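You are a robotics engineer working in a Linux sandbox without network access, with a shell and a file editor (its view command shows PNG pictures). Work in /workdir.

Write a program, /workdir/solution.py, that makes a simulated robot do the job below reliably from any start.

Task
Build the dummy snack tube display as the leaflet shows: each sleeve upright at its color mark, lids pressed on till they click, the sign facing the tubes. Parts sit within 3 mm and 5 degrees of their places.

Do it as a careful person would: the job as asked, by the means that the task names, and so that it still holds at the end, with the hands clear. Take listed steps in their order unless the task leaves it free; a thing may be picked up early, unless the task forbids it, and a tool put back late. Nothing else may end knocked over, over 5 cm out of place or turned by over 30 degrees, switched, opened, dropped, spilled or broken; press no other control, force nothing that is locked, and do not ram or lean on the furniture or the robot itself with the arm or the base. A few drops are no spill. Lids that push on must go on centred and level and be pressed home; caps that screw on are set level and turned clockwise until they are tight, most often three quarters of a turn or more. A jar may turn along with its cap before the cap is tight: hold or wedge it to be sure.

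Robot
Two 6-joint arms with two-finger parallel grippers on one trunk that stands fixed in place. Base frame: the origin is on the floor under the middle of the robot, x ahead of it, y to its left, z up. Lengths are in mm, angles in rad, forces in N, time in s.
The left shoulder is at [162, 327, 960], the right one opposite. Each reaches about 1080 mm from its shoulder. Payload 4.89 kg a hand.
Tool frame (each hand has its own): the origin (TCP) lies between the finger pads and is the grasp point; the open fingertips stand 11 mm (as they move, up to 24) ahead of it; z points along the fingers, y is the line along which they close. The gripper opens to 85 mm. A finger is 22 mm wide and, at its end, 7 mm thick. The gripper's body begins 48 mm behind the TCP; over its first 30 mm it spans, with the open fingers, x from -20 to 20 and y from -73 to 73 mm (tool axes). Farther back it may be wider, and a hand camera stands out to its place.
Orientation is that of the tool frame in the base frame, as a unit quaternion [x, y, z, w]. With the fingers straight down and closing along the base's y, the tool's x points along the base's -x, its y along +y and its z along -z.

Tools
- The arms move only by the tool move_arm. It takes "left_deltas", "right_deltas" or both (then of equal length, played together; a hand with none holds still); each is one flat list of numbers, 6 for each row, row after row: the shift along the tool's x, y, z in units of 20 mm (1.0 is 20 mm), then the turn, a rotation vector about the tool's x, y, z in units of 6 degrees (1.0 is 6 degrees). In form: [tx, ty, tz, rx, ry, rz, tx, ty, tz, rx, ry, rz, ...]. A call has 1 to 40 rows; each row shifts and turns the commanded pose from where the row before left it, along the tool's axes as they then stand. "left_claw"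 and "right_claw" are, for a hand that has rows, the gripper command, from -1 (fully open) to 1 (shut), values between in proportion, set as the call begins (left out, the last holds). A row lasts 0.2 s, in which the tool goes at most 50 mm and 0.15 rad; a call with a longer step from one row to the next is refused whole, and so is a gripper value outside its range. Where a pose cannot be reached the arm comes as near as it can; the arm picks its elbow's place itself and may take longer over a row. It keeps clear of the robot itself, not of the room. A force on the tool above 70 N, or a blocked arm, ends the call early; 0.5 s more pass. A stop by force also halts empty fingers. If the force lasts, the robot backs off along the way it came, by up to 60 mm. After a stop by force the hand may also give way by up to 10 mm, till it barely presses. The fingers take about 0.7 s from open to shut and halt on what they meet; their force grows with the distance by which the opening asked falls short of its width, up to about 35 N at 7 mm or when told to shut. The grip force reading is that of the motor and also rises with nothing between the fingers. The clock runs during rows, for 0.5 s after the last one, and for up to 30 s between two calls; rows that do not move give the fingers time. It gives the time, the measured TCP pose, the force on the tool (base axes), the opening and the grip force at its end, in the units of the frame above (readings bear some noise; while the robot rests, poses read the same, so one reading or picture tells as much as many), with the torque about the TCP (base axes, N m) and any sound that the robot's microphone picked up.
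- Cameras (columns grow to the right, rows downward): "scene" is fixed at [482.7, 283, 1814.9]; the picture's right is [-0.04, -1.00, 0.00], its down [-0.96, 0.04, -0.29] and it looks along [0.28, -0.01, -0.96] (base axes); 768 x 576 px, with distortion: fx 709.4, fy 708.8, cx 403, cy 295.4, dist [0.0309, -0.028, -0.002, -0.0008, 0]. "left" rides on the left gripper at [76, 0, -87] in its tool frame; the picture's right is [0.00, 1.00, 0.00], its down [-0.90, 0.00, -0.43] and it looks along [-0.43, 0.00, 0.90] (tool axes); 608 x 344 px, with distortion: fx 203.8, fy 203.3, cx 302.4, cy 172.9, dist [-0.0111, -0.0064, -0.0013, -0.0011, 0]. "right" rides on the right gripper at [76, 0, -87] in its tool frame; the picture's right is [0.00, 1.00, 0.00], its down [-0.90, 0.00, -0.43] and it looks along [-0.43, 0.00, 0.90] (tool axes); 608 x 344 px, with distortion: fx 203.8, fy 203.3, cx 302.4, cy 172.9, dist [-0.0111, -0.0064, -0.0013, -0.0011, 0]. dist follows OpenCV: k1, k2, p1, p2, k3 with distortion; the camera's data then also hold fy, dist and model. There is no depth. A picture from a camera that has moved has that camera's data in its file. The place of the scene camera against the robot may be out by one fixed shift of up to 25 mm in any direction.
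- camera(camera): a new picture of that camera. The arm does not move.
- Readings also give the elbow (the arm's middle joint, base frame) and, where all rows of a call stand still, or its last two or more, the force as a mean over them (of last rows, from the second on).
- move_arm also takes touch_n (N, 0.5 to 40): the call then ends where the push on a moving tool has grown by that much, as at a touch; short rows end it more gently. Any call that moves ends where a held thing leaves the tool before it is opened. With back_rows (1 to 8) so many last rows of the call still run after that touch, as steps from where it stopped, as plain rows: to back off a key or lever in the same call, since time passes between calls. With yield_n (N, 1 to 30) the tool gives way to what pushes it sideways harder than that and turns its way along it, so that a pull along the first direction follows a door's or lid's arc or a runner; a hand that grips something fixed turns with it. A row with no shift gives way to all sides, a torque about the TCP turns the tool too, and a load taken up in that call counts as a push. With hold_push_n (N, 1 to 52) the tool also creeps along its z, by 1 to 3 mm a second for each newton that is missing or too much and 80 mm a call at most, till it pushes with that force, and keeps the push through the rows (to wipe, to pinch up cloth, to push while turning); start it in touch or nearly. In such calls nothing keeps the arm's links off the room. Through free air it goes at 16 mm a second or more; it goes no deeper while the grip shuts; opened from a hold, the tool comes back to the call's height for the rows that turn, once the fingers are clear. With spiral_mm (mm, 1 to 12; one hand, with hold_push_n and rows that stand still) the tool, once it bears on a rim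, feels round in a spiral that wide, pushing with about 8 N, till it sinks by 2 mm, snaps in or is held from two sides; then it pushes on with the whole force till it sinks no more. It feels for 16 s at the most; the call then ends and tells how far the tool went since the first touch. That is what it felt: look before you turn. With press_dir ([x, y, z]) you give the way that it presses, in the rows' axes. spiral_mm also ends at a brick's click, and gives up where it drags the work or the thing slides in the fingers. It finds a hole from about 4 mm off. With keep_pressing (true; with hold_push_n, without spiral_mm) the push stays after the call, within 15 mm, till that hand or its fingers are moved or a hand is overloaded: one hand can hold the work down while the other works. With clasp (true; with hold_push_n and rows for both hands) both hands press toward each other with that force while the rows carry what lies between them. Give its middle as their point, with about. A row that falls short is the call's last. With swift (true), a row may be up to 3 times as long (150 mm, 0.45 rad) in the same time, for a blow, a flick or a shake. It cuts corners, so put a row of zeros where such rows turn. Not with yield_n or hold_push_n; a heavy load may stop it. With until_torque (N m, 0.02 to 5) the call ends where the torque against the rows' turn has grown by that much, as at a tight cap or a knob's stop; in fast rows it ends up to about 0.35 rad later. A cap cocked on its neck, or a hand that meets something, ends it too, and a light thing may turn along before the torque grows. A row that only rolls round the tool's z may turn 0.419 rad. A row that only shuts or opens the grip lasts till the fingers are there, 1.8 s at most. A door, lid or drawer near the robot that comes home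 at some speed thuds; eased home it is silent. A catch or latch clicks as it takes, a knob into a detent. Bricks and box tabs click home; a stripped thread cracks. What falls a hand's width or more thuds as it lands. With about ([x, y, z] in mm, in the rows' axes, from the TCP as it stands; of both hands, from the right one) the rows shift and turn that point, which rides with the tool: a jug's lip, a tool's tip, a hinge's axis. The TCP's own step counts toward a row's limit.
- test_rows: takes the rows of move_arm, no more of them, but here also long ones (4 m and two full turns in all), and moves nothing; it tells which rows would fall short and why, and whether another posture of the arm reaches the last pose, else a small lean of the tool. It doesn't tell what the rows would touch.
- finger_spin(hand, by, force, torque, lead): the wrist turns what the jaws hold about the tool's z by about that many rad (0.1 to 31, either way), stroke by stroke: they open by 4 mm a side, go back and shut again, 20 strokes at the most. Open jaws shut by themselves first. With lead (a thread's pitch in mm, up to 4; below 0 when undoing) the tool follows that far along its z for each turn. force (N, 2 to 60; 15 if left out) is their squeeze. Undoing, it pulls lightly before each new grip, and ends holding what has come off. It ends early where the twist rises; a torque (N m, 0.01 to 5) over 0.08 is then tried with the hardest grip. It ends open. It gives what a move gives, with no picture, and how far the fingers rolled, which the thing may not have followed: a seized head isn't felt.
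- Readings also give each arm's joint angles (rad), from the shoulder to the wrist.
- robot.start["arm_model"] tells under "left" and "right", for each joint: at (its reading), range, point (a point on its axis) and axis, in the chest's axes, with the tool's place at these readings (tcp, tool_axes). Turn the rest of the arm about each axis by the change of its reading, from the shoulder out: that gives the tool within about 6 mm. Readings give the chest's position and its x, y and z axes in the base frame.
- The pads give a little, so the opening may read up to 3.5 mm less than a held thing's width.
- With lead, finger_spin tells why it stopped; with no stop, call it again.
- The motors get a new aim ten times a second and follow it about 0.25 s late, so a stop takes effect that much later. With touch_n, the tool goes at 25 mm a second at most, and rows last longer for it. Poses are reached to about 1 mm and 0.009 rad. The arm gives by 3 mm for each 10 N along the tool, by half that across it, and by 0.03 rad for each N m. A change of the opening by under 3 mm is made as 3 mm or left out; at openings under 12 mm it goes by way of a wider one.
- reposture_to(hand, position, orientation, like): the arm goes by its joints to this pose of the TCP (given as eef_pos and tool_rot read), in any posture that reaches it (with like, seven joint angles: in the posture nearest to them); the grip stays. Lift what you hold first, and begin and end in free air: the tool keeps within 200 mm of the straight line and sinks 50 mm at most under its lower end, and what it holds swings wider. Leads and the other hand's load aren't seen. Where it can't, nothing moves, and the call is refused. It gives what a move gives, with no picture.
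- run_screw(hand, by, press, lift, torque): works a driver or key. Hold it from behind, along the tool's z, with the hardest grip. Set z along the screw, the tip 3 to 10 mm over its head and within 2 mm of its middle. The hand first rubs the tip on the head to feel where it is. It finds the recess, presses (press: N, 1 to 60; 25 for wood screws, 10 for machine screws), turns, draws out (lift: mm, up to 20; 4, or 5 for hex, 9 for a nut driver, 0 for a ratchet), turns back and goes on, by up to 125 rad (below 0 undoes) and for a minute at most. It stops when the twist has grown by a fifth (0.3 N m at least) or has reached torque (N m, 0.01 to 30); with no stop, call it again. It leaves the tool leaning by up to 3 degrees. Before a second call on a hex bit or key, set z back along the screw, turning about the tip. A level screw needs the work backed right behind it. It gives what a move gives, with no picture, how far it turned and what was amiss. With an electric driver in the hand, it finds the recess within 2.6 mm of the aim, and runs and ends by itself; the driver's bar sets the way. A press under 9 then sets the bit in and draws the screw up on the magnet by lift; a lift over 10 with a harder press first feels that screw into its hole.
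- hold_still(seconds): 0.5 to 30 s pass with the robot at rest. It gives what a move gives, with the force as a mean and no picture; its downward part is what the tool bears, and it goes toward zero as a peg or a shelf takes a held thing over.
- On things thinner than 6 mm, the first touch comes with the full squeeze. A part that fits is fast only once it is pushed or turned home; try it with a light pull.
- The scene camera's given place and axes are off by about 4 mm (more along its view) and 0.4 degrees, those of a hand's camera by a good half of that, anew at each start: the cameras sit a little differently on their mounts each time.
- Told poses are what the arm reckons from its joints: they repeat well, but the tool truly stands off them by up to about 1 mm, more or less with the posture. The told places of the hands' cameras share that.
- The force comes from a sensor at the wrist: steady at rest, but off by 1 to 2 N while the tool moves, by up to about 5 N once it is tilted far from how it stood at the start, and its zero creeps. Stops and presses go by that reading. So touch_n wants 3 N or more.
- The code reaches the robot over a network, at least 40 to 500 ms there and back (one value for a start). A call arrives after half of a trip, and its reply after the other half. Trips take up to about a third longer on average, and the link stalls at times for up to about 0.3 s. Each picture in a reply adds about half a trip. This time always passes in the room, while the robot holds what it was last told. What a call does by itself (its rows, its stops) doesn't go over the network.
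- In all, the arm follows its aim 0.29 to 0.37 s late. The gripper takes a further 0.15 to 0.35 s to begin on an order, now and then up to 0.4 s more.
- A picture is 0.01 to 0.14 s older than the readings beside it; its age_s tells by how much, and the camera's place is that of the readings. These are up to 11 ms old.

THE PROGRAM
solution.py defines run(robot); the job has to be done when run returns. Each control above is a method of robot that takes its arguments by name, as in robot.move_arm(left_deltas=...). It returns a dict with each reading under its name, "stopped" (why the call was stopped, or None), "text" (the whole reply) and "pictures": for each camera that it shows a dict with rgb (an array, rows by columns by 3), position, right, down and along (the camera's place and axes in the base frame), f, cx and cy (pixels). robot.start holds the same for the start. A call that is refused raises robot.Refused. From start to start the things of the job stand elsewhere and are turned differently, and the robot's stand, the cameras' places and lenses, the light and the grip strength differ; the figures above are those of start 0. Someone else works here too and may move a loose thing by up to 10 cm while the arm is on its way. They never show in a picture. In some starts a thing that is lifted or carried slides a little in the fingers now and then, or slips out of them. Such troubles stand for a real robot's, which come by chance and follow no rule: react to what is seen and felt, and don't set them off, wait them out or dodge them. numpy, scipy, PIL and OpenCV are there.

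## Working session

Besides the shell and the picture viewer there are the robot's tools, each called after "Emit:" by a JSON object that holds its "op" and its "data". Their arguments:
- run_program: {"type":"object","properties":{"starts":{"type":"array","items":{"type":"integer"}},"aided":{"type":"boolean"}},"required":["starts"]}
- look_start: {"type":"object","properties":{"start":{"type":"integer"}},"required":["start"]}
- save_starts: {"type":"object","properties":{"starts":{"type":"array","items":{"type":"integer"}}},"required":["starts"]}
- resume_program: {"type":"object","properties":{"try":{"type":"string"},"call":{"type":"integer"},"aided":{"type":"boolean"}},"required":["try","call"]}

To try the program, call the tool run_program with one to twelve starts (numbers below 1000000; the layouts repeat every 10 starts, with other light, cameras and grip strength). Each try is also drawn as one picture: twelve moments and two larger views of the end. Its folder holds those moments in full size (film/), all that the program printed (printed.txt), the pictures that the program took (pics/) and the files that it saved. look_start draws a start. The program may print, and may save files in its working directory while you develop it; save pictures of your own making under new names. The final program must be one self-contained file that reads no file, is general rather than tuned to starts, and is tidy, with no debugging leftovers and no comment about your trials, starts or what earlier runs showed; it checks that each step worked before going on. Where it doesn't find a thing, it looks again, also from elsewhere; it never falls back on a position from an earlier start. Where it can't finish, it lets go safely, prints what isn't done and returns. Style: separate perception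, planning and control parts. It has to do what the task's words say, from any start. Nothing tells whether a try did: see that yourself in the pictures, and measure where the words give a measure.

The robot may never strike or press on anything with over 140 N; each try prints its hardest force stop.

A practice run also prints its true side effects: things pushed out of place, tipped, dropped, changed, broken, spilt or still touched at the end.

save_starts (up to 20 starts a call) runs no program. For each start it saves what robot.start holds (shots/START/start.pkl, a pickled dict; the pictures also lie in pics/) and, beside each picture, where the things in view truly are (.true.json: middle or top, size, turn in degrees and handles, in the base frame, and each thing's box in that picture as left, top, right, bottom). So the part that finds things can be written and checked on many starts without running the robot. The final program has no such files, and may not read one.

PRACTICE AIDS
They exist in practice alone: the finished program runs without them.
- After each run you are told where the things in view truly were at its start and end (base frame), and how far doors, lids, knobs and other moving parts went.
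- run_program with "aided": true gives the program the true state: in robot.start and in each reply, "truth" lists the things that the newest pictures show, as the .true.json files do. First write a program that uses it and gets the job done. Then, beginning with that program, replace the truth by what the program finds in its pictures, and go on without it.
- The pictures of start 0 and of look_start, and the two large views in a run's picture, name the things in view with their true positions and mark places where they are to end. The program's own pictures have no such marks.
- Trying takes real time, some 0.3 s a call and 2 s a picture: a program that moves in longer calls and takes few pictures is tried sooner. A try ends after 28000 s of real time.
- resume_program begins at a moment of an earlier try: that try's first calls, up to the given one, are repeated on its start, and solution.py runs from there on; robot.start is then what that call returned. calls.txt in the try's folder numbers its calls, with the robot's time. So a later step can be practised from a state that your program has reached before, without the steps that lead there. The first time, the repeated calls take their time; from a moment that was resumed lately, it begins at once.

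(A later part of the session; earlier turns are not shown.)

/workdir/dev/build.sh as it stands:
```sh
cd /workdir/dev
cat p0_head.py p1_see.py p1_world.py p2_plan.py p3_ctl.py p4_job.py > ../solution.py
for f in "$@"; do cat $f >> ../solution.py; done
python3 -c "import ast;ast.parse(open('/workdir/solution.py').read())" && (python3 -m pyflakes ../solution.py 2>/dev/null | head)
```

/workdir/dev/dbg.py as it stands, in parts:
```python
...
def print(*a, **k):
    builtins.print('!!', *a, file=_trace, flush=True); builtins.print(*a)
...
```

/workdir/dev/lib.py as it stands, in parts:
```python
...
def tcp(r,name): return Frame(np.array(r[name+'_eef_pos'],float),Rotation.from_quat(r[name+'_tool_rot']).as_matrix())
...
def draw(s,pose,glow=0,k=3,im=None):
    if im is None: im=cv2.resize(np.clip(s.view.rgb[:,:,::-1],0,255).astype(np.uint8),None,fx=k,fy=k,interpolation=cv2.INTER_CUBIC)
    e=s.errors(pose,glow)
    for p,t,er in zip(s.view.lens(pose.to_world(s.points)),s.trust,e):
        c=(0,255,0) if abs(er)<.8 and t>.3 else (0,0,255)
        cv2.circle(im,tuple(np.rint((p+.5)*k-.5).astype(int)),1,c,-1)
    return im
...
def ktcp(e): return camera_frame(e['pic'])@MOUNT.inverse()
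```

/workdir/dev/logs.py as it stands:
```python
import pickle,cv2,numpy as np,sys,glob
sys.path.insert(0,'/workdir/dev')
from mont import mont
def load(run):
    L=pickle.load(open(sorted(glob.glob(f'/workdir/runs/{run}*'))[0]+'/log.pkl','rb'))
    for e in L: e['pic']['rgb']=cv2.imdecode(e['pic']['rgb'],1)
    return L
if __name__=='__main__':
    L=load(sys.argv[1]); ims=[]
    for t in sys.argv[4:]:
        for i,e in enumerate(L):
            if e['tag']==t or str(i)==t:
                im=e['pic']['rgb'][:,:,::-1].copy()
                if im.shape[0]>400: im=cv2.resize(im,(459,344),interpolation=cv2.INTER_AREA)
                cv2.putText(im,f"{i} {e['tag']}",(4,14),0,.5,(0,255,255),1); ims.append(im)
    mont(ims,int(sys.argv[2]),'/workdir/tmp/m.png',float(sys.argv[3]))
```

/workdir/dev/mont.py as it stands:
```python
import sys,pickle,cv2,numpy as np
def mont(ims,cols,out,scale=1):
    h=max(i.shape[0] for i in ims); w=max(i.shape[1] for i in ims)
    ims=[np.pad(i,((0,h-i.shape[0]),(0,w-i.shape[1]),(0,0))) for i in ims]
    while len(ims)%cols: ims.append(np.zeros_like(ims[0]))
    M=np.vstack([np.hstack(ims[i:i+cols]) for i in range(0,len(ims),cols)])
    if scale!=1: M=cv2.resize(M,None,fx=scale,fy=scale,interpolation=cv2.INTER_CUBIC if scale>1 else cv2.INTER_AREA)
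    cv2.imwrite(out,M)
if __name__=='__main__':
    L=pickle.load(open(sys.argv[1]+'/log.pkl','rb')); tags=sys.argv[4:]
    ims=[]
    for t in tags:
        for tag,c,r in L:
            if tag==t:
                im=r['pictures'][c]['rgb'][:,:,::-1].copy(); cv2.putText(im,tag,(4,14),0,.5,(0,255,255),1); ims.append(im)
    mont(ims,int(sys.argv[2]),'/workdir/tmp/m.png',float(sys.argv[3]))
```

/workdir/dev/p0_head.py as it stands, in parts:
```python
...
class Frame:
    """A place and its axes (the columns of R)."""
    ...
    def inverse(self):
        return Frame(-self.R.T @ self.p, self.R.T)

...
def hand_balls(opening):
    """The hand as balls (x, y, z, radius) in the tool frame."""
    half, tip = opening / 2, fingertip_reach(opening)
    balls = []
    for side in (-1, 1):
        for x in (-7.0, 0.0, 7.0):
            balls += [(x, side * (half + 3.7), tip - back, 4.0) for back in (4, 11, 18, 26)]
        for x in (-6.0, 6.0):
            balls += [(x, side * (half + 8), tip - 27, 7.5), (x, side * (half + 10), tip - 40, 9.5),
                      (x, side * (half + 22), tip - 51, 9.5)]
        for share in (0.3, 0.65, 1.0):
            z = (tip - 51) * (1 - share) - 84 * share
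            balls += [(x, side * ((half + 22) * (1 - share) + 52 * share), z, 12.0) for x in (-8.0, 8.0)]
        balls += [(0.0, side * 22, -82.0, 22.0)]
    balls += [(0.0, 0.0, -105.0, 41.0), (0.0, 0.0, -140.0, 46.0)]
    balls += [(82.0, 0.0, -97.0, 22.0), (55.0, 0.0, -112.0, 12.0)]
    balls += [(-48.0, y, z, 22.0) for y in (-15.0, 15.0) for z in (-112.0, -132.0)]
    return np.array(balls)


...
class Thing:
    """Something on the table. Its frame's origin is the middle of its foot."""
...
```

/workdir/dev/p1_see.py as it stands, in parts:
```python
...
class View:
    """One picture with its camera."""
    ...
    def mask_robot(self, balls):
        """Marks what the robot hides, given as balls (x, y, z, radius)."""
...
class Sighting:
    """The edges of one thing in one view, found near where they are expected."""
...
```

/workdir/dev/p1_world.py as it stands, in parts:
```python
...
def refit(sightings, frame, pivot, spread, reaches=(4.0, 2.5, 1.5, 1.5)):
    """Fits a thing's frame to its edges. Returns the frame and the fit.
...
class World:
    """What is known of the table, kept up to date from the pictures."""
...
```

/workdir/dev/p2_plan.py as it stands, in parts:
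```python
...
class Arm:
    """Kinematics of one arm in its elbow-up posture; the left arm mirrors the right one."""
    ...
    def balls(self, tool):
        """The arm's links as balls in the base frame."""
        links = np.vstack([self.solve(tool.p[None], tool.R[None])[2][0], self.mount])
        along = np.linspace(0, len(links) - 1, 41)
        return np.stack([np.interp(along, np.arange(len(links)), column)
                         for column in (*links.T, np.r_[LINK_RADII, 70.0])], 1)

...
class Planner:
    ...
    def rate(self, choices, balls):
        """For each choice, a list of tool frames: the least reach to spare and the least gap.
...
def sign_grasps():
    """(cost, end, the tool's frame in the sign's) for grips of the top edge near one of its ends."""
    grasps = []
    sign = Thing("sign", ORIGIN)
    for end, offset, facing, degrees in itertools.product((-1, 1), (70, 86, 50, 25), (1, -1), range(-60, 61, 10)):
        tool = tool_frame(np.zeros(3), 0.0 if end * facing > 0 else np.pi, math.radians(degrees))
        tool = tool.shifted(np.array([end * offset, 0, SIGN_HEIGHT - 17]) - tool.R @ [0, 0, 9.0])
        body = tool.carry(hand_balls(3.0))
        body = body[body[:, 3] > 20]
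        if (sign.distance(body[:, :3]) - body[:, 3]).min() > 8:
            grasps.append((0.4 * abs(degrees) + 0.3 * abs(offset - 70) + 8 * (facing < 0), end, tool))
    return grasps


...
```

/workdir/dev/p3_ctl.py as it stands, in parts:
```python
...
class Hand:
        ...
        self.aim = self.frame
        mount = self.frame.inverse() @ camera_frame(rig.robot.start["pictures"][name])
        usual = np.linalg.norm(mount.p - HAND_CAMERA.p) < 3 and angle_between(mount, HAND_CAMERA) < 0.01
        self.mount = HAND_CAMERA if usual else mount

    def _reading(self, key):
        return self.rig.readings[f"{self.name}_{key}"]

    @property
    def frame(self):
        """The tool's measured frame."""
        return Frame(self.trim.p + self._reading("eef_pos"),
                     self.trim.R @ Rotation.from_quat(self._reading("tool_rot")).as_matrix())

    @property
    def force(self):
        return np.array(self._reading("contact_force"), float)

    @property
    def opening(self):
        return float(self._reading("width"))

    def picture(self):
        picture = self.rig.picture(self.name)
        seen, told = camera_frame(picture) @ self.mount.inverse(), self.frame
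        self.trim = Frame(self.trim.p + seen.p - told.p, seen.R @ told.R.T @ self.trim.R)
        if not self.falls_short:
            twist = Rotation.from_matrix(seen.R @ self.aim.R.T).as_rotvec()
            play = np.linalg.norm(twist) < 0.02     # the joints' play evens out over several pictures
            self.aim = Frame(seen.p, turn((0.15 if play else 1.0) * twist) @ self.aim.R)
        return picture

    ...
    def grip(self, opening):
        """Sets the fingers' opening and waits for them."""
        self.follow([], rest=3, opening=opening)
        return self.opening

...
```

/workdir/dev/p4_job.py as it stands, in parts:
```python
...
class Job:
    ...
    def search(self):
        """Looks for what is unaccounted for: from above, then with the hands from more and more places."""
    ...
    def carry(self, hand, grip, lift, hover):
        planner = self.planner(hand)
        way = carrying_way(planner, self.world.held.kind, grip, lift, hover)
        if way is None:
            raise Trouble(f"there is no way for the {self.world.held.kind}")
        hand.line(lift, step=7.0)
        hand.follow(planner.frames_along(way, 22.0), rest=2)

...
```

Emit:
{"op": "run_program", "data": {"starts": [20], "aided": true}}

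```text
start 20: the program ran to its end; ended at 344 s after 150 calls; force stops 0; side effects: none; picture: runs/010_start20/film.png
truly, at the start (base frame, mm): display stand middle [809.0, 293.0, 751.0], turned -88.0 degrees; ballast weight middle [704.0, 99.0, 754.0], turned -179.0 degrees; wooden core middle [752.0, 489.0, 781.0], turned -59.0 degrees; green sleeve middle [754.0, 579.0, 783.0], turned 65.0 degrees; ballast weight middle [944.0, 350.0, 754.0], turned -56.0 degrees; wooden core middle [664.0, 391.0, 781.0], turned 46.0 degrees; pink sleeve middle [843.0, 582.0, 783.0], turned 11.0 degrees; ballast weight middle [680.0, 253.0, 754.0], turned 141.0 degrees; wooden core middle [870.0, 480.0, 781.0], turned 95.0 degrees; blue sleeve middle [668.0, 620.0, 783.0], turned -111.0 degrees; display sign middle [830.0, -108.0, 835.0], turned -162.0 degrees; tube lid middle [673.0, -7.0, 747.0], turned 149.0 degrees; tube lid middle [857.0, 92.0, 747.0], turned 74.0 degrees; tube lid middle [975.0, 64.0, 747.0], turned 166.0 degrees; sign rest middle [829.0, -105.0, 750.0], turned -72.0 degrees
truly, at the end (base frame, mm): display stand middle [809.0, 293.0, 751.0], turned -88.0 degrees; ballast weight middle [798.0, 205.0, 772.0], turned -179.0 degrees; wooden core middle [798.0, 205.0, 808.0], turned -58.0 degrees; green sleeve middle [754.0, 579.0, 783.0], turned 65.0 degrees; ballast weight middle [792.0, 380.0, 772.0], turned -56.0 degrees; wooden core middle [792.0, 380.0, 808.0], turned 46.0 degrees; pink sleeve middle [974.0, 366.0, 766.0], turned 38.0 degrees; ballast weight middle [795.0, 292.0, 772.0], turned 141.0 degrees; wooden core middle [795.0, 293.0, 808.0], turned 95.0 degrees; blue sleeve middle [668.0, 620.0, 783.0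], turned -111.0 degrees; display sign middle [830.0, -108.0, 835.0], turned -162.0 degrees; tube lid middle [673.0, -7.0, 747.0], turned 149.0 degrees; tube lid middle [857.0, 92.0, 747.0], turned 74.0 degrees; tube lid middle [975.0, 64.0, 747.0], turned 166.0 degrees; sign rest middle [829.0, -105.0, 750.0], turned -72.0 degrees; mold panel middle [818.0, -371.0, 773.0], turned 0.0 degrees
sleeve 1: the sleeve is not seen in the fingers
Traceback (most recent call last):
  File "solution.py", line 1848, in run
    action()
    ~~~~~~^^
  File "solution.py", line 1829, in <lambda>
    return f"{kind} {count + 1}", lambda: self.add_part(kind)
                                          ~~~~~~~~~~~~~^^^^^^
  File "solution.py", line 1784, in add_part
    self.insert(hand, self.take(hand, move), index)
    ~~~~~~~~~~~^^^^^^^^^^^^^^^^^^^^^^^^^^^^^^^^^^^^
  File "solution.py", line 1751, in insert
    grip = self.line_up(hand, grip, index, offset)
  File "solution.py", line 1725, in line_up
    raise Trouble(f"the {part.kind} is not seen in the fingers")
<run_path>.Trouble: the sleeve is not seen in the fingers

During handling of the above exception, another exception occurred:

Traceback (most recent call last):
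  File "solution.py", line 1931, in run
    D.job.run()
    ~~~~~~~~~^^
  File "solution.py", line 1854, in run
    self.recover(trouble)
    ~~~~~~~~~~~~^^^^^^^^^
  File "solution.py", line 1841, in recover
    self.search()
    ~~~~~~~~~~~^^
  File "solution.py", line 1643, in search
    view = self.look_at(self.hand, target, 300, yaw)
  File "solution.py", line 1596, in look_at
    if self.travel(hand, tool, margin=margin - 5):
       ~~~~~~~~~~~^^^^^^^^^^^^^^^^^^^^^^^^^^^^^^^
  File "solution.py", line 1660, in travel
    hand.follow(planner.frames_along(way, 38.0), rest=2, opening=opening)
    ~~~~~~~~~~~^^^^^^^^^^^^^^^^^^^^^^^^^^^^^^^^^^^^^^^^^^^^^^^^^^^^^^^^^^
  File "solution.py", line 1510, in follow
    stopped = self._call(rows[first:first + 40], **options)
  File "solution.py", line 1881, in _call
    e = Rotation.from_matrix(h.frame.R @ h.aim.R.T).as_rotvec() * 1000
        ~~~~~~~~~~~~~~~~~~~~^^^^^^^^^^^^^^^^^^^^^^^
  File "scipy/spatial/transform/_rotation.pyx", line 1143, in scipy.spatial.transform._rotation.Rotation.from_matrix
ValueError: Non-positive determinant (left-handed or null coordinate frame) in rotation matrix 0: [[8.5e+84 2.0e+85 8.6e+85]
 [1.9e+85 4.6e+85 2.0e+86]
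 [8.3e+85 2.0e+86 8.4e+86]].

t=344 cpu=32 pics=64
```

```bash
cd /workdir/dev; python3 - <<'E'
def sub(f,a,b,n=1):
    s=open(f).read(); assert s.count(a)>=1,(f,a); open(f,'w').write(s.replace(a,b) if n==0 else s.replace(a,b,n))
f='p3_ctl.py'
sub(f,'''    @property
    def frame(self):
        """The tool's measured frame."""
        return Frame(self.trim.p + self._reading("eef_pos"),
                     self.trim.R @ Rotation.from_quat(self._reading("tool_rot")).as_matrix())
''','''    def _told_frame(self):
        return Frame(np.array(self._reading("eef_pos"), float), Rotation.from_quat(self._reading("tool_rot")).as_matrix())

    @property
    def frame(self):
        """The tool's measured frame."""
        told = self._told_frame()
        return Frame(self.trim.p + told.p, self.trim.R @ told.R)
''')
sub(f,'''self.mount.inverse(), self.frame
        self.trim = Frame(self.trim.p + seen.p - told.p, seen.R @ told.R.T @ self.trim.R)''','''self.mount.inverse(), self._told_frame()
        self.trim = Frame(seen.p - told.p, seen.R @ told.R.T)''')
E
cat > sub.py <<'E'
def sub(f,a,b,n=1):
    f='/workdir/dev/'+f; s=open(f).read(); assert s.count(a)>=1,(f,a); open(f,'w').write(s.replace(a,b) if n==0 else s.replace(a,b,n))
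def between(f,a,b,new):
    f='/workdir/dev/'+f; s=open(f).read(); i=s.index(a); j=s.index(b,i) if b else len(s); open(f,'w').write(s[:i]+new+s[j:])
E
sh build.sh dbg.py; sed -e 's/  */ /g' ../runs/010_start20/trace.txt | cut -c1-170 | head -130
```

```text
 . 2.1 get_bearings/park l n6 open=85 p[ 373.3 634.8 1099.7] e[-0.3 0.1 -0.3] r[ 0 0 -2] F[ 0.1 -0.1 -0.1] w85.1 
 . 8.6 get_bearings/park r n27 open=85 p[ 373.5 -634.1 1099.8] e[-0.1 0.4 -0.2] r[0 0 0] F[-0.1 0.6 -0.2] w85.1 
 # 0 scene get_bearings cpu 0
 survey complete st(808,292) le(1090,366,t30) re(827,-102) si(827,-102) li(674,-3) li(855,94) li(971,66) slp(843,576) co(666,390) slg(754,573) co(753,486) slb(670,614) we
 . 24.6 get_bearings/look_at l n21 p[801.5 293.7 972.3] e[ 0.1 0.6 -0.3] r[-2 4 1] F[-0.2 0.2 0.1] w85.1 
 # 1 left get_bearings/look_at cpu 10
 measure_stand True [810.2 289.8 740.7] -87.89 err[ 1.2 -3.2 1.2] tilt 0
 . 27.3 get_bearings/look_at l n4 p[820.1 288. 928.4] e[-0.7 0. -0. ] r[-1 2 2] F[-0.1 -0.3 0.3] w85.1 
 # 2 left get_bearings/look_at cpu 10
 . 30.1 get_bearings/look_at l n5 p[802. 291.1 886.7] e[ 0.4 -0.1 0.1] r[0 2 2] F[ 0.2 -0.7 0.6] w85.1 
 # 3 left get_bearings/look_at cpu 11
 . 33.9 get_bearings/look_at l n9 p[826. 268. 866.4] e[0.5 0.5 0.8] r[-2 2 2] F[-0.7 0.1 0.1] w85.1 
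 # 4 left get_bearings/look_at cpu 11
 . 37.5 get_bearings/look_at l n9 p[806.9 274.2 908.5] e[-0.1 -0. -0.6] r[-4 -2 4] F[-0.1 0.1 0. ] w85.1 
 # 5 left get_bearings/look_at cpu 11
 . 41.3 get_bearings/look_at l n10 p[788.3 279. 874.8] e[-0. 0.4 -0.5] r[-4 -1 0] F[-0.3 -0.3 0. ] w85.1 
 # 6 left get_bearings/look_at cpu 11
 . 47.7 get_bearings/look_at l n23 p[855.1 281.2 878.2] e[-0.1 -0.9 0.1] r[ 2 -3 2] F[-0.4 0.2 0. ] w85.1 
 # 7 left get_bearings/look_at cpu 11
 . 52.5 get_bearings/look_at l n15 p[819.7 357.1 866.6] e[ 0.1 0.5 -0.2] r[ 3 1 -1] F[ 1.1 -0.2 -0.3] w85.1 
 # 8 left get_bearings/look_at cpu 11
 . 55.6 get_bearings/look_at l n6 p[812.2 305. 910.2] e[-0.1 -0.5 1.1] r[-1 -3 1] F[-0.1 0.2 -0.1] w85.1 
 # 9 left get_bearings/look_at cpu 12
 calibrate_hand True n8 z740.6 [ 1.3 -1.8 -0.9]
 read_marks ['green', 'pink', 'blue']
 survey complete 
 survey complete 
 survey complete 
 survey complete 
 survey complete 
 survey complete 
 survey complete 
 survey complete 
== weight [679.8 253.6 755.1] yaw/lean [ 0. -0.] to 0 cost 23
 . 61.9 add_part/take l n14 open=46 p[679.7 253.4 868. ] e[-0.1 -0.2 -0.6] r[-3 1 1] F[0. 0.2 0.1] w46.4 
 # 10 left add_part/take cpu 13
 measure weight [943.5 349.2 755.1] False e1.4 err[-0.5 -0.8 1.1] tilt 0
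 . 67.7 add_part/take l n6 touch=8 p[680.1 253.4 777.2] e[0.7 0.2 0.3] r[-2 2 0] F[-0.2 -0.1 0.3] w46.4 
 # 11 left add_part/take cpu 14
 measure weight [680. 253.2 755.1] True e0.6 err[0. 0.2 1.1] tilt 0
 . 70.5 add_part/take l n3 open=0 p[679.5 253. 777.2] e[-0.1 0. 0. ] r[-2 1 0] F[0.1 0.3 0.4] w22.1 
 # 12 left add_part/take cpu 14
 measure weight [680. 253. 755.1] None e0.6 err[ 0. -0. 1.1] tilt 0
 . 72.9 take/carry l n3 p[678.8 253.1 796.6] e[-0.9 0. -0.7] r[-2 3 0] F[-0.5 -0.2 -2.1] w22.1 
 . 76.2 take/carry l n11 p[794.3 292.1 810.2] e[-0.6 -0.4 -0.7] r[ 4 -2 0] F[-0.6 0. -2.2] w22.1 
 # 13 left insert/line_up cpu 14
 measure_held SLID [-0.3 0. 0.3] 0.2 err[0.5 0.4 0.7] tilt 0
 measure_stand True [809.3 292.9 740.7] -87.94 err[ 0.3 -0.1 1.2] tilt 0
 . 78.6 insert/line_up l n3 p[795. 292.5 804.4] e[0.6 0.3 0.2] r[ 2 -2 -1] F[-0.3 0.2 -2. ] w22.1 
 # 14 left insert/line_up cpu 14
 measure_held SLID [ 0.1 0. -0.2] 0.0 err[0.4 0.6 0. ] tilt 0
 measure_stand True [809.2 293.2 740.7] -87.93 err[0.2 0.2 1.2] tilt 0
 . 81.5 add_part/insert l n5 touch=5 p[795. 292.8 795.4] e[0.5 0.2 3.9] r[ 2 -1 0] F[-0.3 0. -2.2] w22.1 TOUCH 
 . 83.6 add_part/release l n3 open=34 p[795.1 292.8 795.6] e[0.1 0. 0.2] r[ 2 -1 0] F[-0.2 -0.2 0. ] w33.9 
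 . 85.9 release/back_off l n6 p[794.3 292.4 855.3] e[-0.7 -0.4 -0.1] r[ 2 -1 0] F[ 0. 0. -0.4] w33.9 
 # 15 left add_part cpu 14
 measure_stand True [809.1 293. 740.8] -87.91 err[0.1 0. 1.3] tilt 0
 measure_placed True [ 0.2 -13.4 17.8] err[-0.3 0.3 1.1] tilt 0
== weight [703.2 99.4 755.1] yaw/lean [ 0. -0.] to 0 cost 23
 . 90.1 add_part/take l n10 open=46 p[703.3 99.4 868.3] e[ 0.1 -0.1 -0.4] r[ 2 -2 -1] F[-0.1 0.1 -0.1] w46.1 
 # 16 left add_part/take cpu 15
 . 95.7 add_part/take l n6 touch=8 p[703.7 99.3 776.6] e[ 0.4 0.2 -0.2] r[ 2 -2 -1] F[-0.2 0.2 0. ] w46.1 
 # 17 left add_part/take cpu 15
 measure weight [703.9 99.4 755.1] True e0.6 err[-0.1 0.4 1.1] tilt 0
 . 98.7 add_part/take l n3 open=0 p[703.8 99.3 776.6] e[0.1 0. 0.1] r[ 2 -2 -1] F[-0.1 0.2 -0.1] w22.1 
 # 18 left add_part/take cpu 15
 measure weight [703.9 99.5 755.1] None e0.6 err[-0.1 0.5 1.1] tilt 0
 . 101.2 take/carry l n3 p[703.3 99.4 796.5] e[-0.4 0. -0.1] r[ 2 -2 -1] F[-0.1 0.2 -2.6] w22.1 
 . 104.5 take/carry l n11 p[798.5 206. 811.1] e[0.2 0.4 0. ] r[ 5 -2 -1] F[-0.2 -0.1 -2. ] w22.1 
 # 19 left insert/line_up cpu 15
 measure_held SLID [-0.3 -0.1 0.2] 0.2 err[-0.2 -0.2 0.6] tilt 0
 measure_stand True [809.3 292.9 740.7] -87.93 err[ 0.3 -0.1 1.2] tilt 0
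 . 107.4 insert/line_up l n4 p[797.8 205.3 803.1] e[-0.2 -0. -0.3] r[ 5 -3 -1] F[ 0.2 0. -2. ] w22.1 
 # 20 left insert/line_up cpu 16
 measure_held SLID [ 0.1 0. -0.2] 0.1 err[ 0.2 -0.5 0.9] tilt 0
 measure_stand True [809.3 292.9 740.8] -87.92 err[ 0.3 -0.1 1.3] tilt 0
 . 110.4 add_part/insert l n5 touch=5 p[797.9 205.4 795. ] e[-0.1 0.1 4.2] r[ 4 -2 -1] F[-0.2 -0.5 -1.7] w22.1 TOUCH 
 . 112.5 add_part/release l n3 open=34 p[797.9 205.4 795.1] e[0. 0. 0.1] r[ 4 -2 -1] F[-0.3 -0.5 0.6] w33.9 
 . 115.0 release/back_off l n7 p[797.7 205. 855. ] e[-0.2 -0.3 0. ] r[-2 4 -1] F[ 0.2 0. -0.6] w33.9 
 # 21 left add_part cpu 16
 measure_stand True [809.3 293. 740.8] -87.91 err[ 0.3 -0. 1.3] tilt 0
 measure_placed True [ 87.2 -13.7 17.4] err[0.8 0.3 0.8] tilt 0
 . 121.8 search/park l n25 open=85 p[ 372.8 633.9 1098.8] e[-0.8 -0.8 -1.2] r[-2 0 3] F[ 0.4 0. -0.4] w85.1 
 # 22 scene add_part/search cpu 16
 survey complete 
== weight [943.6 349.6 755.1] yaw/lean [ 0. -0.] to 0 cost 23
 . 129.4 add_part/take l n24 open=46 p[943.5 350.5 868.6] e[-0.1 0.8 0. ] r[-2 0 3] F[-0.2 0.3 -0.2] w46.1 
 # 23 left add_part/take cpu 17
 . 135.1 add_part/take l n6 touch=8 p[943.6 350.2 776.8] e[-0. 0.2 -0.1] r[-3 -1 4] F[0. 0.1 0. ] w46.1 
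 # 24 left add_part/take cpu 17
 measure weight [943.8 350.1 755.1] True e0.6 err[-0.2 0.1 1.1] tilt 0
 . 138.1 add_part/take l n3 open=0 p[943.7 350.1 777.3] e[0.1 0. 0.2] r[-2 -1 3] F[0. 0.1 0.5] w21.6 
 # 25 left add_part/take cpu 17
 measure weight [943.8 350. 755.1] None e0.6 err[-0.2 -0. 1.1] tilt 0
 . 140.5 take/carry l n3 p[943.6 350.1 797.4] e[0. 0. 0.2] r[-2 -1 3] F[-0.3 -0.1 -2.1] w21.6 
 . 143.7 take/carry l n11 p[792. 379. 810.8] e[-0.1 -0.4 -0.3] r[-2 -1 -4] F[-0.2 -0.4 -2.2] w21.6 
 # 26 left insert/line_up cpu 17
 measure_held SLID [-0.2 0. 0.1] 0.2 err[ 0.3 -0.3 0.9] tilt 0
 measure_stand True [808.9 292.7 740.7] -87.94 err[-0.1 -0.3 1.2] tilt 0
 . 146.5 insert/line_up l n4 p[791.1 379.5 804. ] e[-0.4 0.3 0.1] r[-2 0 -4] F[-0.3 -0.4 -1.8] w21.6 
 # 27 left insert/line_up cpu 18
 measure_held SLID [ 0.1 0. -0.1] 0.2 err[ 0.8 -0.5 0.9] tilt 0
 measure_stand True [809. 292.7 740.7] -87.91 err[-0. -0.3 1.2] tilt 0
 . 149.6 add_part/insert l n5 touch=5 p[791.9 379.7 795.2] e[0.3 0.5 3.9] r[-2 0 -3] F[ 0. 0. -1.9] w21.6 TOUCH 
 . 151.7 add_part/release l n3 open=34 p[791.9 379.7 795.4] e[0. 0. 0.2] r[-4 2 -3] F[-0.3 -0.3 0.3] w33.9 
 . 153.9 release/back_off l n6 p[791.2 379.6 855.4] e[-0.7 -0.1 0.2] r[-2 0 -3] F[ 0. -0.2 -0.1] w33.9 
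 # 28 left add_part cpu 18
 measure_stand True [808.8 292.8 740.6] -87.94 err[-0.2 -0.2 1.1] tilt 0
 measure_placed True [-87.7 -13.9 18.5] err[-0.2 -0.1 1.6] tilt 0
== core [870.2 481. 782.1] yaw/lean [-60. -0.] to -60 cost 1
 . 159.2 add_part/take l n13 open=72 p[870.4 481.3 869.3] e[0.2 0.3 0.1] r[-1 -2 1] F[-0.3 -0.4 -0.1] w72.0 
 # 29 left add_part/take cpu 19
 . 163.4 add_part/take l n4 touch=8 p[870.1 480.5 814.2] e[0.2 0.2 0.1] r[ 0 -3 1] F[ 0. -0.2 0.2] w72.0 
 # 30 left add_part/take cpu 19
 measure core [869.9 480.2 782.1] True e0.7 err[-0.1 0.2 1.1] tilt 0
 . 166.3 add_part/take l n3 open=28 p[870.2 480.1 814.4] e[ 0.3 -0.6 0.2] r[ 3 -2 1] F[ 0. -0.2 0.2] w47.2 
 # 31 left add_part/take cpu 19
 measure core [869.9 480.4 782.1] True e0.7 err[-0.1 -0.6 0.1] tilt 0
 . 169.3 take/carry l n3 p[869.9 480. 833.8] e[-0.3 -0.1 -0.7] r[1 2 1] F[-0.5 0.2 -1. ] w47.2 
 . 173.0 take/carry l n13 p[795.5 292. 871.5] e[ 0.1 -0.2 -0.6] r[3 0 1] F[-0.2 0. -1. ] w47.2 
 # 32 left insert/line_up cpu 20
 measure_held same err[ 0.1 -0.7 1.1] tilt 0
 measure_stand True [808.7 292.7 740.8] -87.98 err[-0.3 -0.3 1.3] tilt 0
 . 175.6 insert/line_up l n4 p[795.7 292.1 865.3] e[-0. 0.5 0.1] r[ 3 -1 1] F[-0.2 0.2 -0.8] w47.2 
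 # 33 left insert/line_up cpu 20
 measure_held same err[ 0.3 -0.7 1. ] tilt 0
 measure_stand True [808.8 292.7 740.9] -87.99 err[-0.2 -0.3 1.4] tilt 0
 . 179.5 add_part/insert l n10 touch=5 p[795.2 292. 841.8] e[-0.6 0.4 3.5] r[0 0 1] F[-0.1 0. 1. ] w47.2 TOUCH 
 . 181.6 add_part/release l n3 open=60 p[795.2 292. 841.8] e[0. 0. 0.] r[0 0 1] F[-0.4 0.1 0.3] w60.0 
 . 184.1 release/back_off l n7 p[795. 291.9 901.7] e[-0.2 -0.1 -0.1] r[0 0 1] F[-0.1 0.1 -0.5] w60.0 
```

```bash
cd /workdir/dev; cat > show.sh <<'E'
sed -e 's/  */ /g' -e 's/\[ /[/g' -e 's/[a-z_]*\/\([a-z_]*\)/\1/' -e 's/ cpu [0-9]*//' $(ls -d /workdir/runs/$1* | head -1)/trace.txt | cut -c1-${2:-170}
E
sh show.sh 010 | sed -n '/== sleeve/,$p' | head -40; python3 logs.py 010 2 1 10 12 $(sh show.sh 010 | sed -n '/== sleeve/,$p' | grep '#' | head -4 | awk '{print $2}')
```

```text
== sleeve pink [844.2 582. 783.6] lean [160. -0.] to 110 cost 3
 . 252.7 take l n16 open=78 p[842.9 581.4 871.9] e[-1.2 -0.6 -0.1] r[-1 0 -1] F[-0.6 0.2 0.5] w78.4 
 # 47 left take
 measure sleeve [669.2 620.7 783.6] False e3.3 err[1.2 0.7 0.6] tilt 0
 . 257.1 take l n4 touch=8 p[844.1 582.9 816.8] e[0.8 0.6 -0.2] r[0 0 -3] F[-0.4 0.3 0. ] w78.4 
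 # 48 left take
 measure sleeve [843.6 582.1 783.6] True e0.7 err[0.6 0.1 0.6] tilt 0
 . 260.9 take l n3 open=47 p[844.2 582. 817.2] e[0.1 -0.3 0.5] r[-1 0 -1] F[-0.6 0. -0.3] w52.0 
 # 49 left take
 measure sleeve [843.5 582.5 783.6] True e0.7 err[-0.5 0.5 0.6] tilt 0
 . 264.0 carry l n3 p[843.9 582.5 836.6] e[-0.2 0.1 -0.7] r[-1 0 -1] F[-0.8 0.3 0.1] w52.0 
 . 269.3 carry l n21 p[795.4 292.3 938.3] e[-0.2 0.1 -0.3] r[3 2 8] F[-0.3 0.2 -0.2] w52.0 
 # 50 left line_up
 measure_held SLID [-4. 1.2 21.4] 0.7 err[-1.7 5. -14.7] tilt 0
 measure_stand True [809.3 292.2 739.5] -87.92 err[0.3 -0.8 -0.1] tilt 0
 . 272.6 line_up l n6 p[799.6 287.2 957.9] e[0.4 -0.1 -0.3] r[2 2 6] F[-0.6 -0.3 -0.2] w52.0 
 # 51 left line_up
 measure_held NONE
!! sleeve 1: the sleeve is not seen in the fingers
 . 275.6 recover l n3 open=66 p[799.2 287.1 958. ] e[0. 0. 0.] r[1 0 -2] F[-0.8 0. -0.2] w65.9 
 . 277.9 back_off l n6 p[799.1 287.1 1018.3] e[-0.1 0. 0.3] r[1 0 -2] F[-0.6 0.4 0. ] w65.9 
 # 52 left recover
 TILTED pink sleeve [974. 366. 766.] 90
 . 283.8 park l n21 open=85 p[373.3 634. 1099.5] e[-0.3 -0.7 -0.5] r[2 -6 3] F[0. 0.4 0.4] w85.1 
 # 53 scene search
 TILTED pink sleeve [974. 366. 766.] 90
 survey LACKING st(809,292,t6) le(1096,368,t30) re(827,-107) si(827,-107) li(672,-7) li(856,93) li(974,64) slg(753,579) slb(669,621) we(792,379,t6) co(792,380,t6) we(796,
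 . 289.9 look_at l n19 p[715.8 309.8 928.8] e[-0. -0.2 0.4] r[0 0 2] F[-0.2 0. -0.1] w85.1 
 # 54 left look_at
 TILTED pink sleeve [974. 366. 766.] 90
 survey LACKING 
 . 294.1 look_at l n11 p[719. 210.7 909.2] e[0.3 0.1 0.2] r[2 0 0] F[-1.4 0. 0.6] w85.1 
 # 55 left look_at
 TILTED pink sleeve [974. 366. 766.] 90
 survey LACKING 
 . 299.9 look_at l n19 p[763.7 370.1 928.3] e[-0.5 0.2 -0. ] r[-3 -5 0] F[0.6 -0.2 0.1] w85.1 
 # 56 left look_at
 TILTED pink sleeve [974. 366. 766.] 90
 survey LACKING 
 . 304.3 look_at l n11 p[700.9 291.9 942.7] e[0.8 -0.2 -0.3] r[1 -3 -2] F[-0.6 0.3 0.1] w85.1 
```

View /workdir/tmp/m.png

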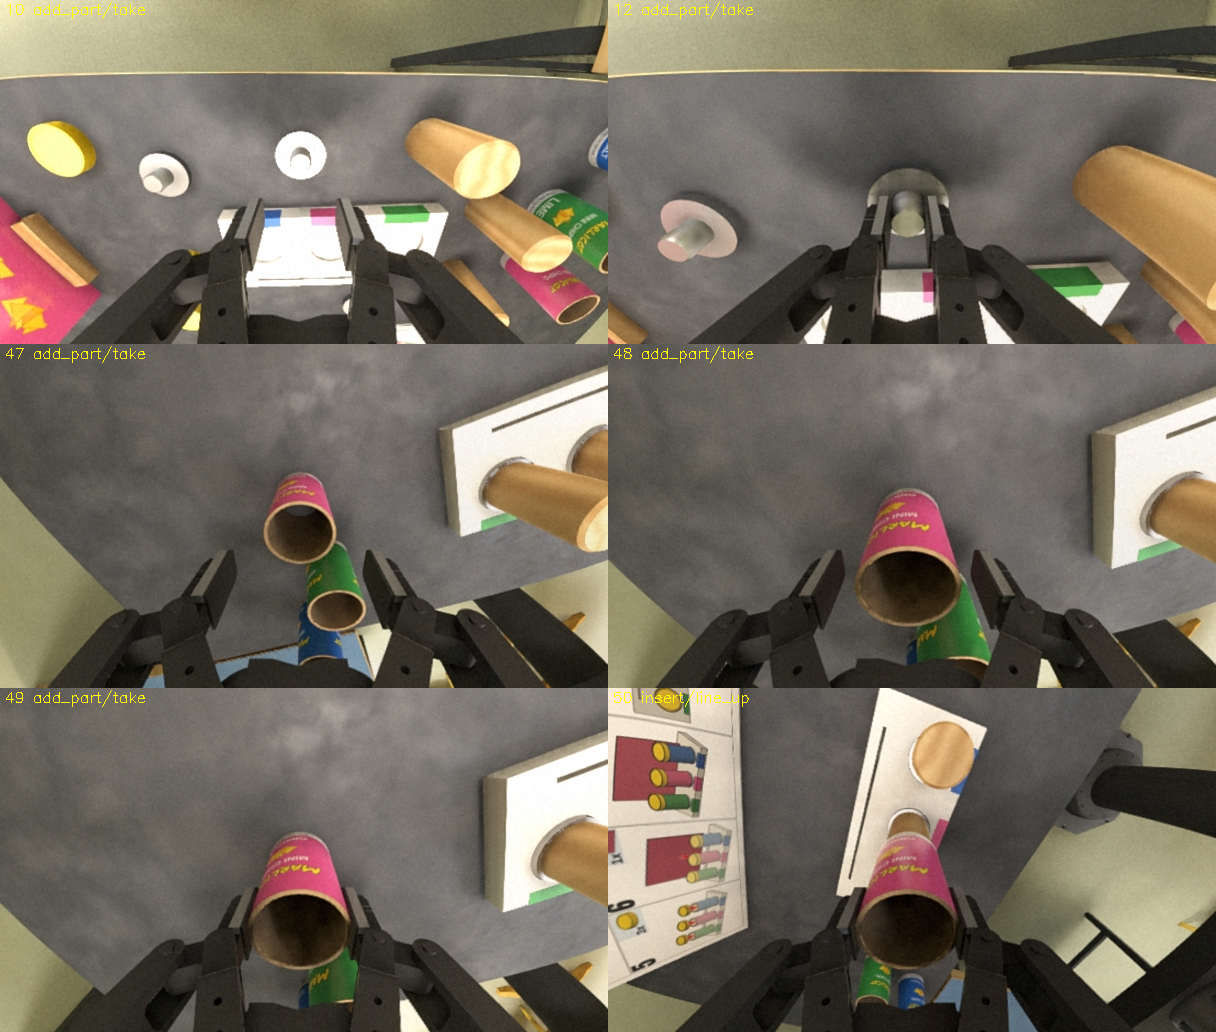

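```bash
cd /workdir/dev; cat >> lib.py <<'E'
def restore(e):
    memo={}
    def go(o):
        if isinstance(o,list): return [go(v) for v in o]
        if isinstance(o,dict) and '_type' in o:
            if o['_id'] in memo: return memo[o['_id']]
            c=globals()[o['_type']]; x=object.__new__(c); memo[o['_id']]=x
            for k,v in o.items():
                if k[0]!='_': object.__setattr__(x,k,go(v))
            return x
        if isinstance(o,dict): return {k:go(v) for k,v in o.items()}
        return o
    w=go(pickle.loads(e['world']))
    for k,v in vars(World()).items():
        if not hasattr(w,k): setattr(w,k,v)
    return w
def wview(e,w=None):
    w=w or restore(e); v=View(e['pic'],w.cameras[e['cam']])
    if e['cam']!='scene': v.mask_robot(ktcp(e).carry(hand_balls(e['readings'][e['cam']+'_width'])))
    else:
        st=pickle.load(open('/workdir/shots/0/start.pkl','rb'))
        for n in('left','right'):
            f=tcp(e['readings'],n); v.mask_robot(np.vstack([Arm(n,st).balls(f),f.carry(hand_balls(e['readings'][n+'_width']))]))
    return w,v
def base(v,k=2,mask=True):
    im=np.clip(v.rgb[:,:,::-1],0,255).astype(np.uint8).copy()
    if mask: im[np.isfinite(v.robot_depth),0]=200
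    return cv2.resize(im,None,fx=k,fy=k,interpolation=cv2.INTER_CUBIC)
def show(v,thing,depth=None,k=2,im=None,reach=1.5):
    s=Sighting(v,thing.kind,v.robot_depth if depth is None else depth); pose=v.frame.inverse()@thing.frame; s.search(pose,reach)
    return draw(s,pose,0,k,base(v,k) if im is None else im)
E
cat > ../tmp/q.py <<'E'
exec(open('/workdir/dev/lib.py').read())
L=load('010'); ims=[]
for i in(10,12,47):
    w,v=wview(L[i]); ims.append(base(v))
w,v=wview(L[50]); K49=ktcp(L[49]); K=ktcp(L[50]); grip=K49.inverse()@w.held.frame
t=Thing('sleeve',K@grip); print(rate(v,'sleeve',t.frame,v.robot_depth)); ims.append(show(v,t))
pads=K@Frame(np.array([0,0,8.]))
s=Sighting(v,'sleeve',v.robot_depth); f,fit=refit([s],t.frame,pads,[2,.3,2,.004,.025,0,0],(3.,2.,1.5,1.5)); print(fit, (K.inverse()@f).p-grip.p)
mont(ims,2,'/workdir/tmp/m.png',.6)
E
python3 ../tmp/q.py
```

```text
(np.float64(0.6291087140145665), np.float64(0.726027397260274))
Fit(values=array([ 0.12, -0.07, -0.03,  0.  , -0.  ]), spread=array([0.22, 0.13, 0.25, 0.  , 0.  ]), match=np.float64(0.6819438658265186), count=135) [ 0.02 -0.2  -0.03]
```

View /workdir/tmp/m.png

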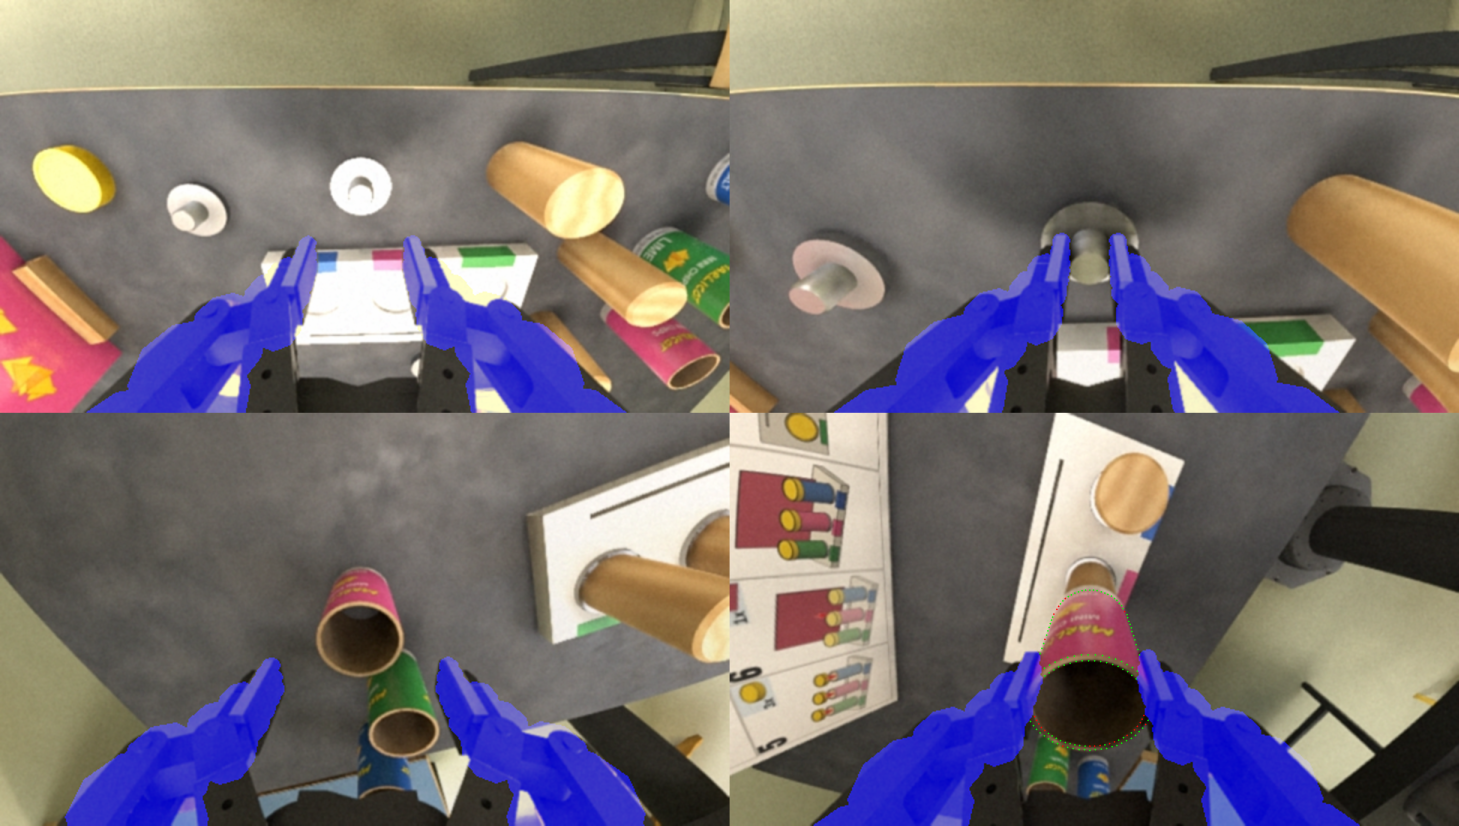

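```bash
cd /workdir/dev; python3 - <<'E'
from sub import *
sub('p0_head.py','''        balls += [(0.0, side * 22, -82.0, 22.0)]
''','''        balls += [(x, side * (half + 4), tip - 45, 7.5) for x in (-12.0, 12.0)]
        balls += [(x, side * (half / 2 + 10), (tip - 105) / 2, 9.0) for x in (-11.0, 11.0)]
        balls += [(x, side * 10, -62.0, 13.0) for x in (-8.0, 8.0)] + [(0.0, side * 22, -82.0, 22.0)]
''')
sub('p0_head.py','''balls += [(x, side * (half + 3.7), tip - back, 4.0) for back in (4, 11, 18, 26)]''','''balls += [(x, side * (half + 3.7), tip - back, 4.0) for back in (4, 11, 18, 26)]
        balls += [(x, side * (half + 7.5), tip - 16, 4.5) for x in (-6.0, 6.0)]''')
sub('p2_plan.py','''        body = tool.carry(hand_balls(3.0))
        body = body[body[:, 3] > 20]
''','''        body = tool.carry(hand_balls(3.0)[hand_balls(3.0)[:, 2] < -55])
''')
E
python3 ../tmp/q.py
```

```text
(np.float64(0.6291087140145665), np.float64(0.726027397260274))
Fit(values=array([ 0.12, -0.07, -0.03,  0.  , -0.  ]), spread=array([0.22, 0.13, 0.25, 0.  , 0.  ]), match=np.float64(0.6819438658265186), count=135) [ 0.02 -0.2  -0.03]
```

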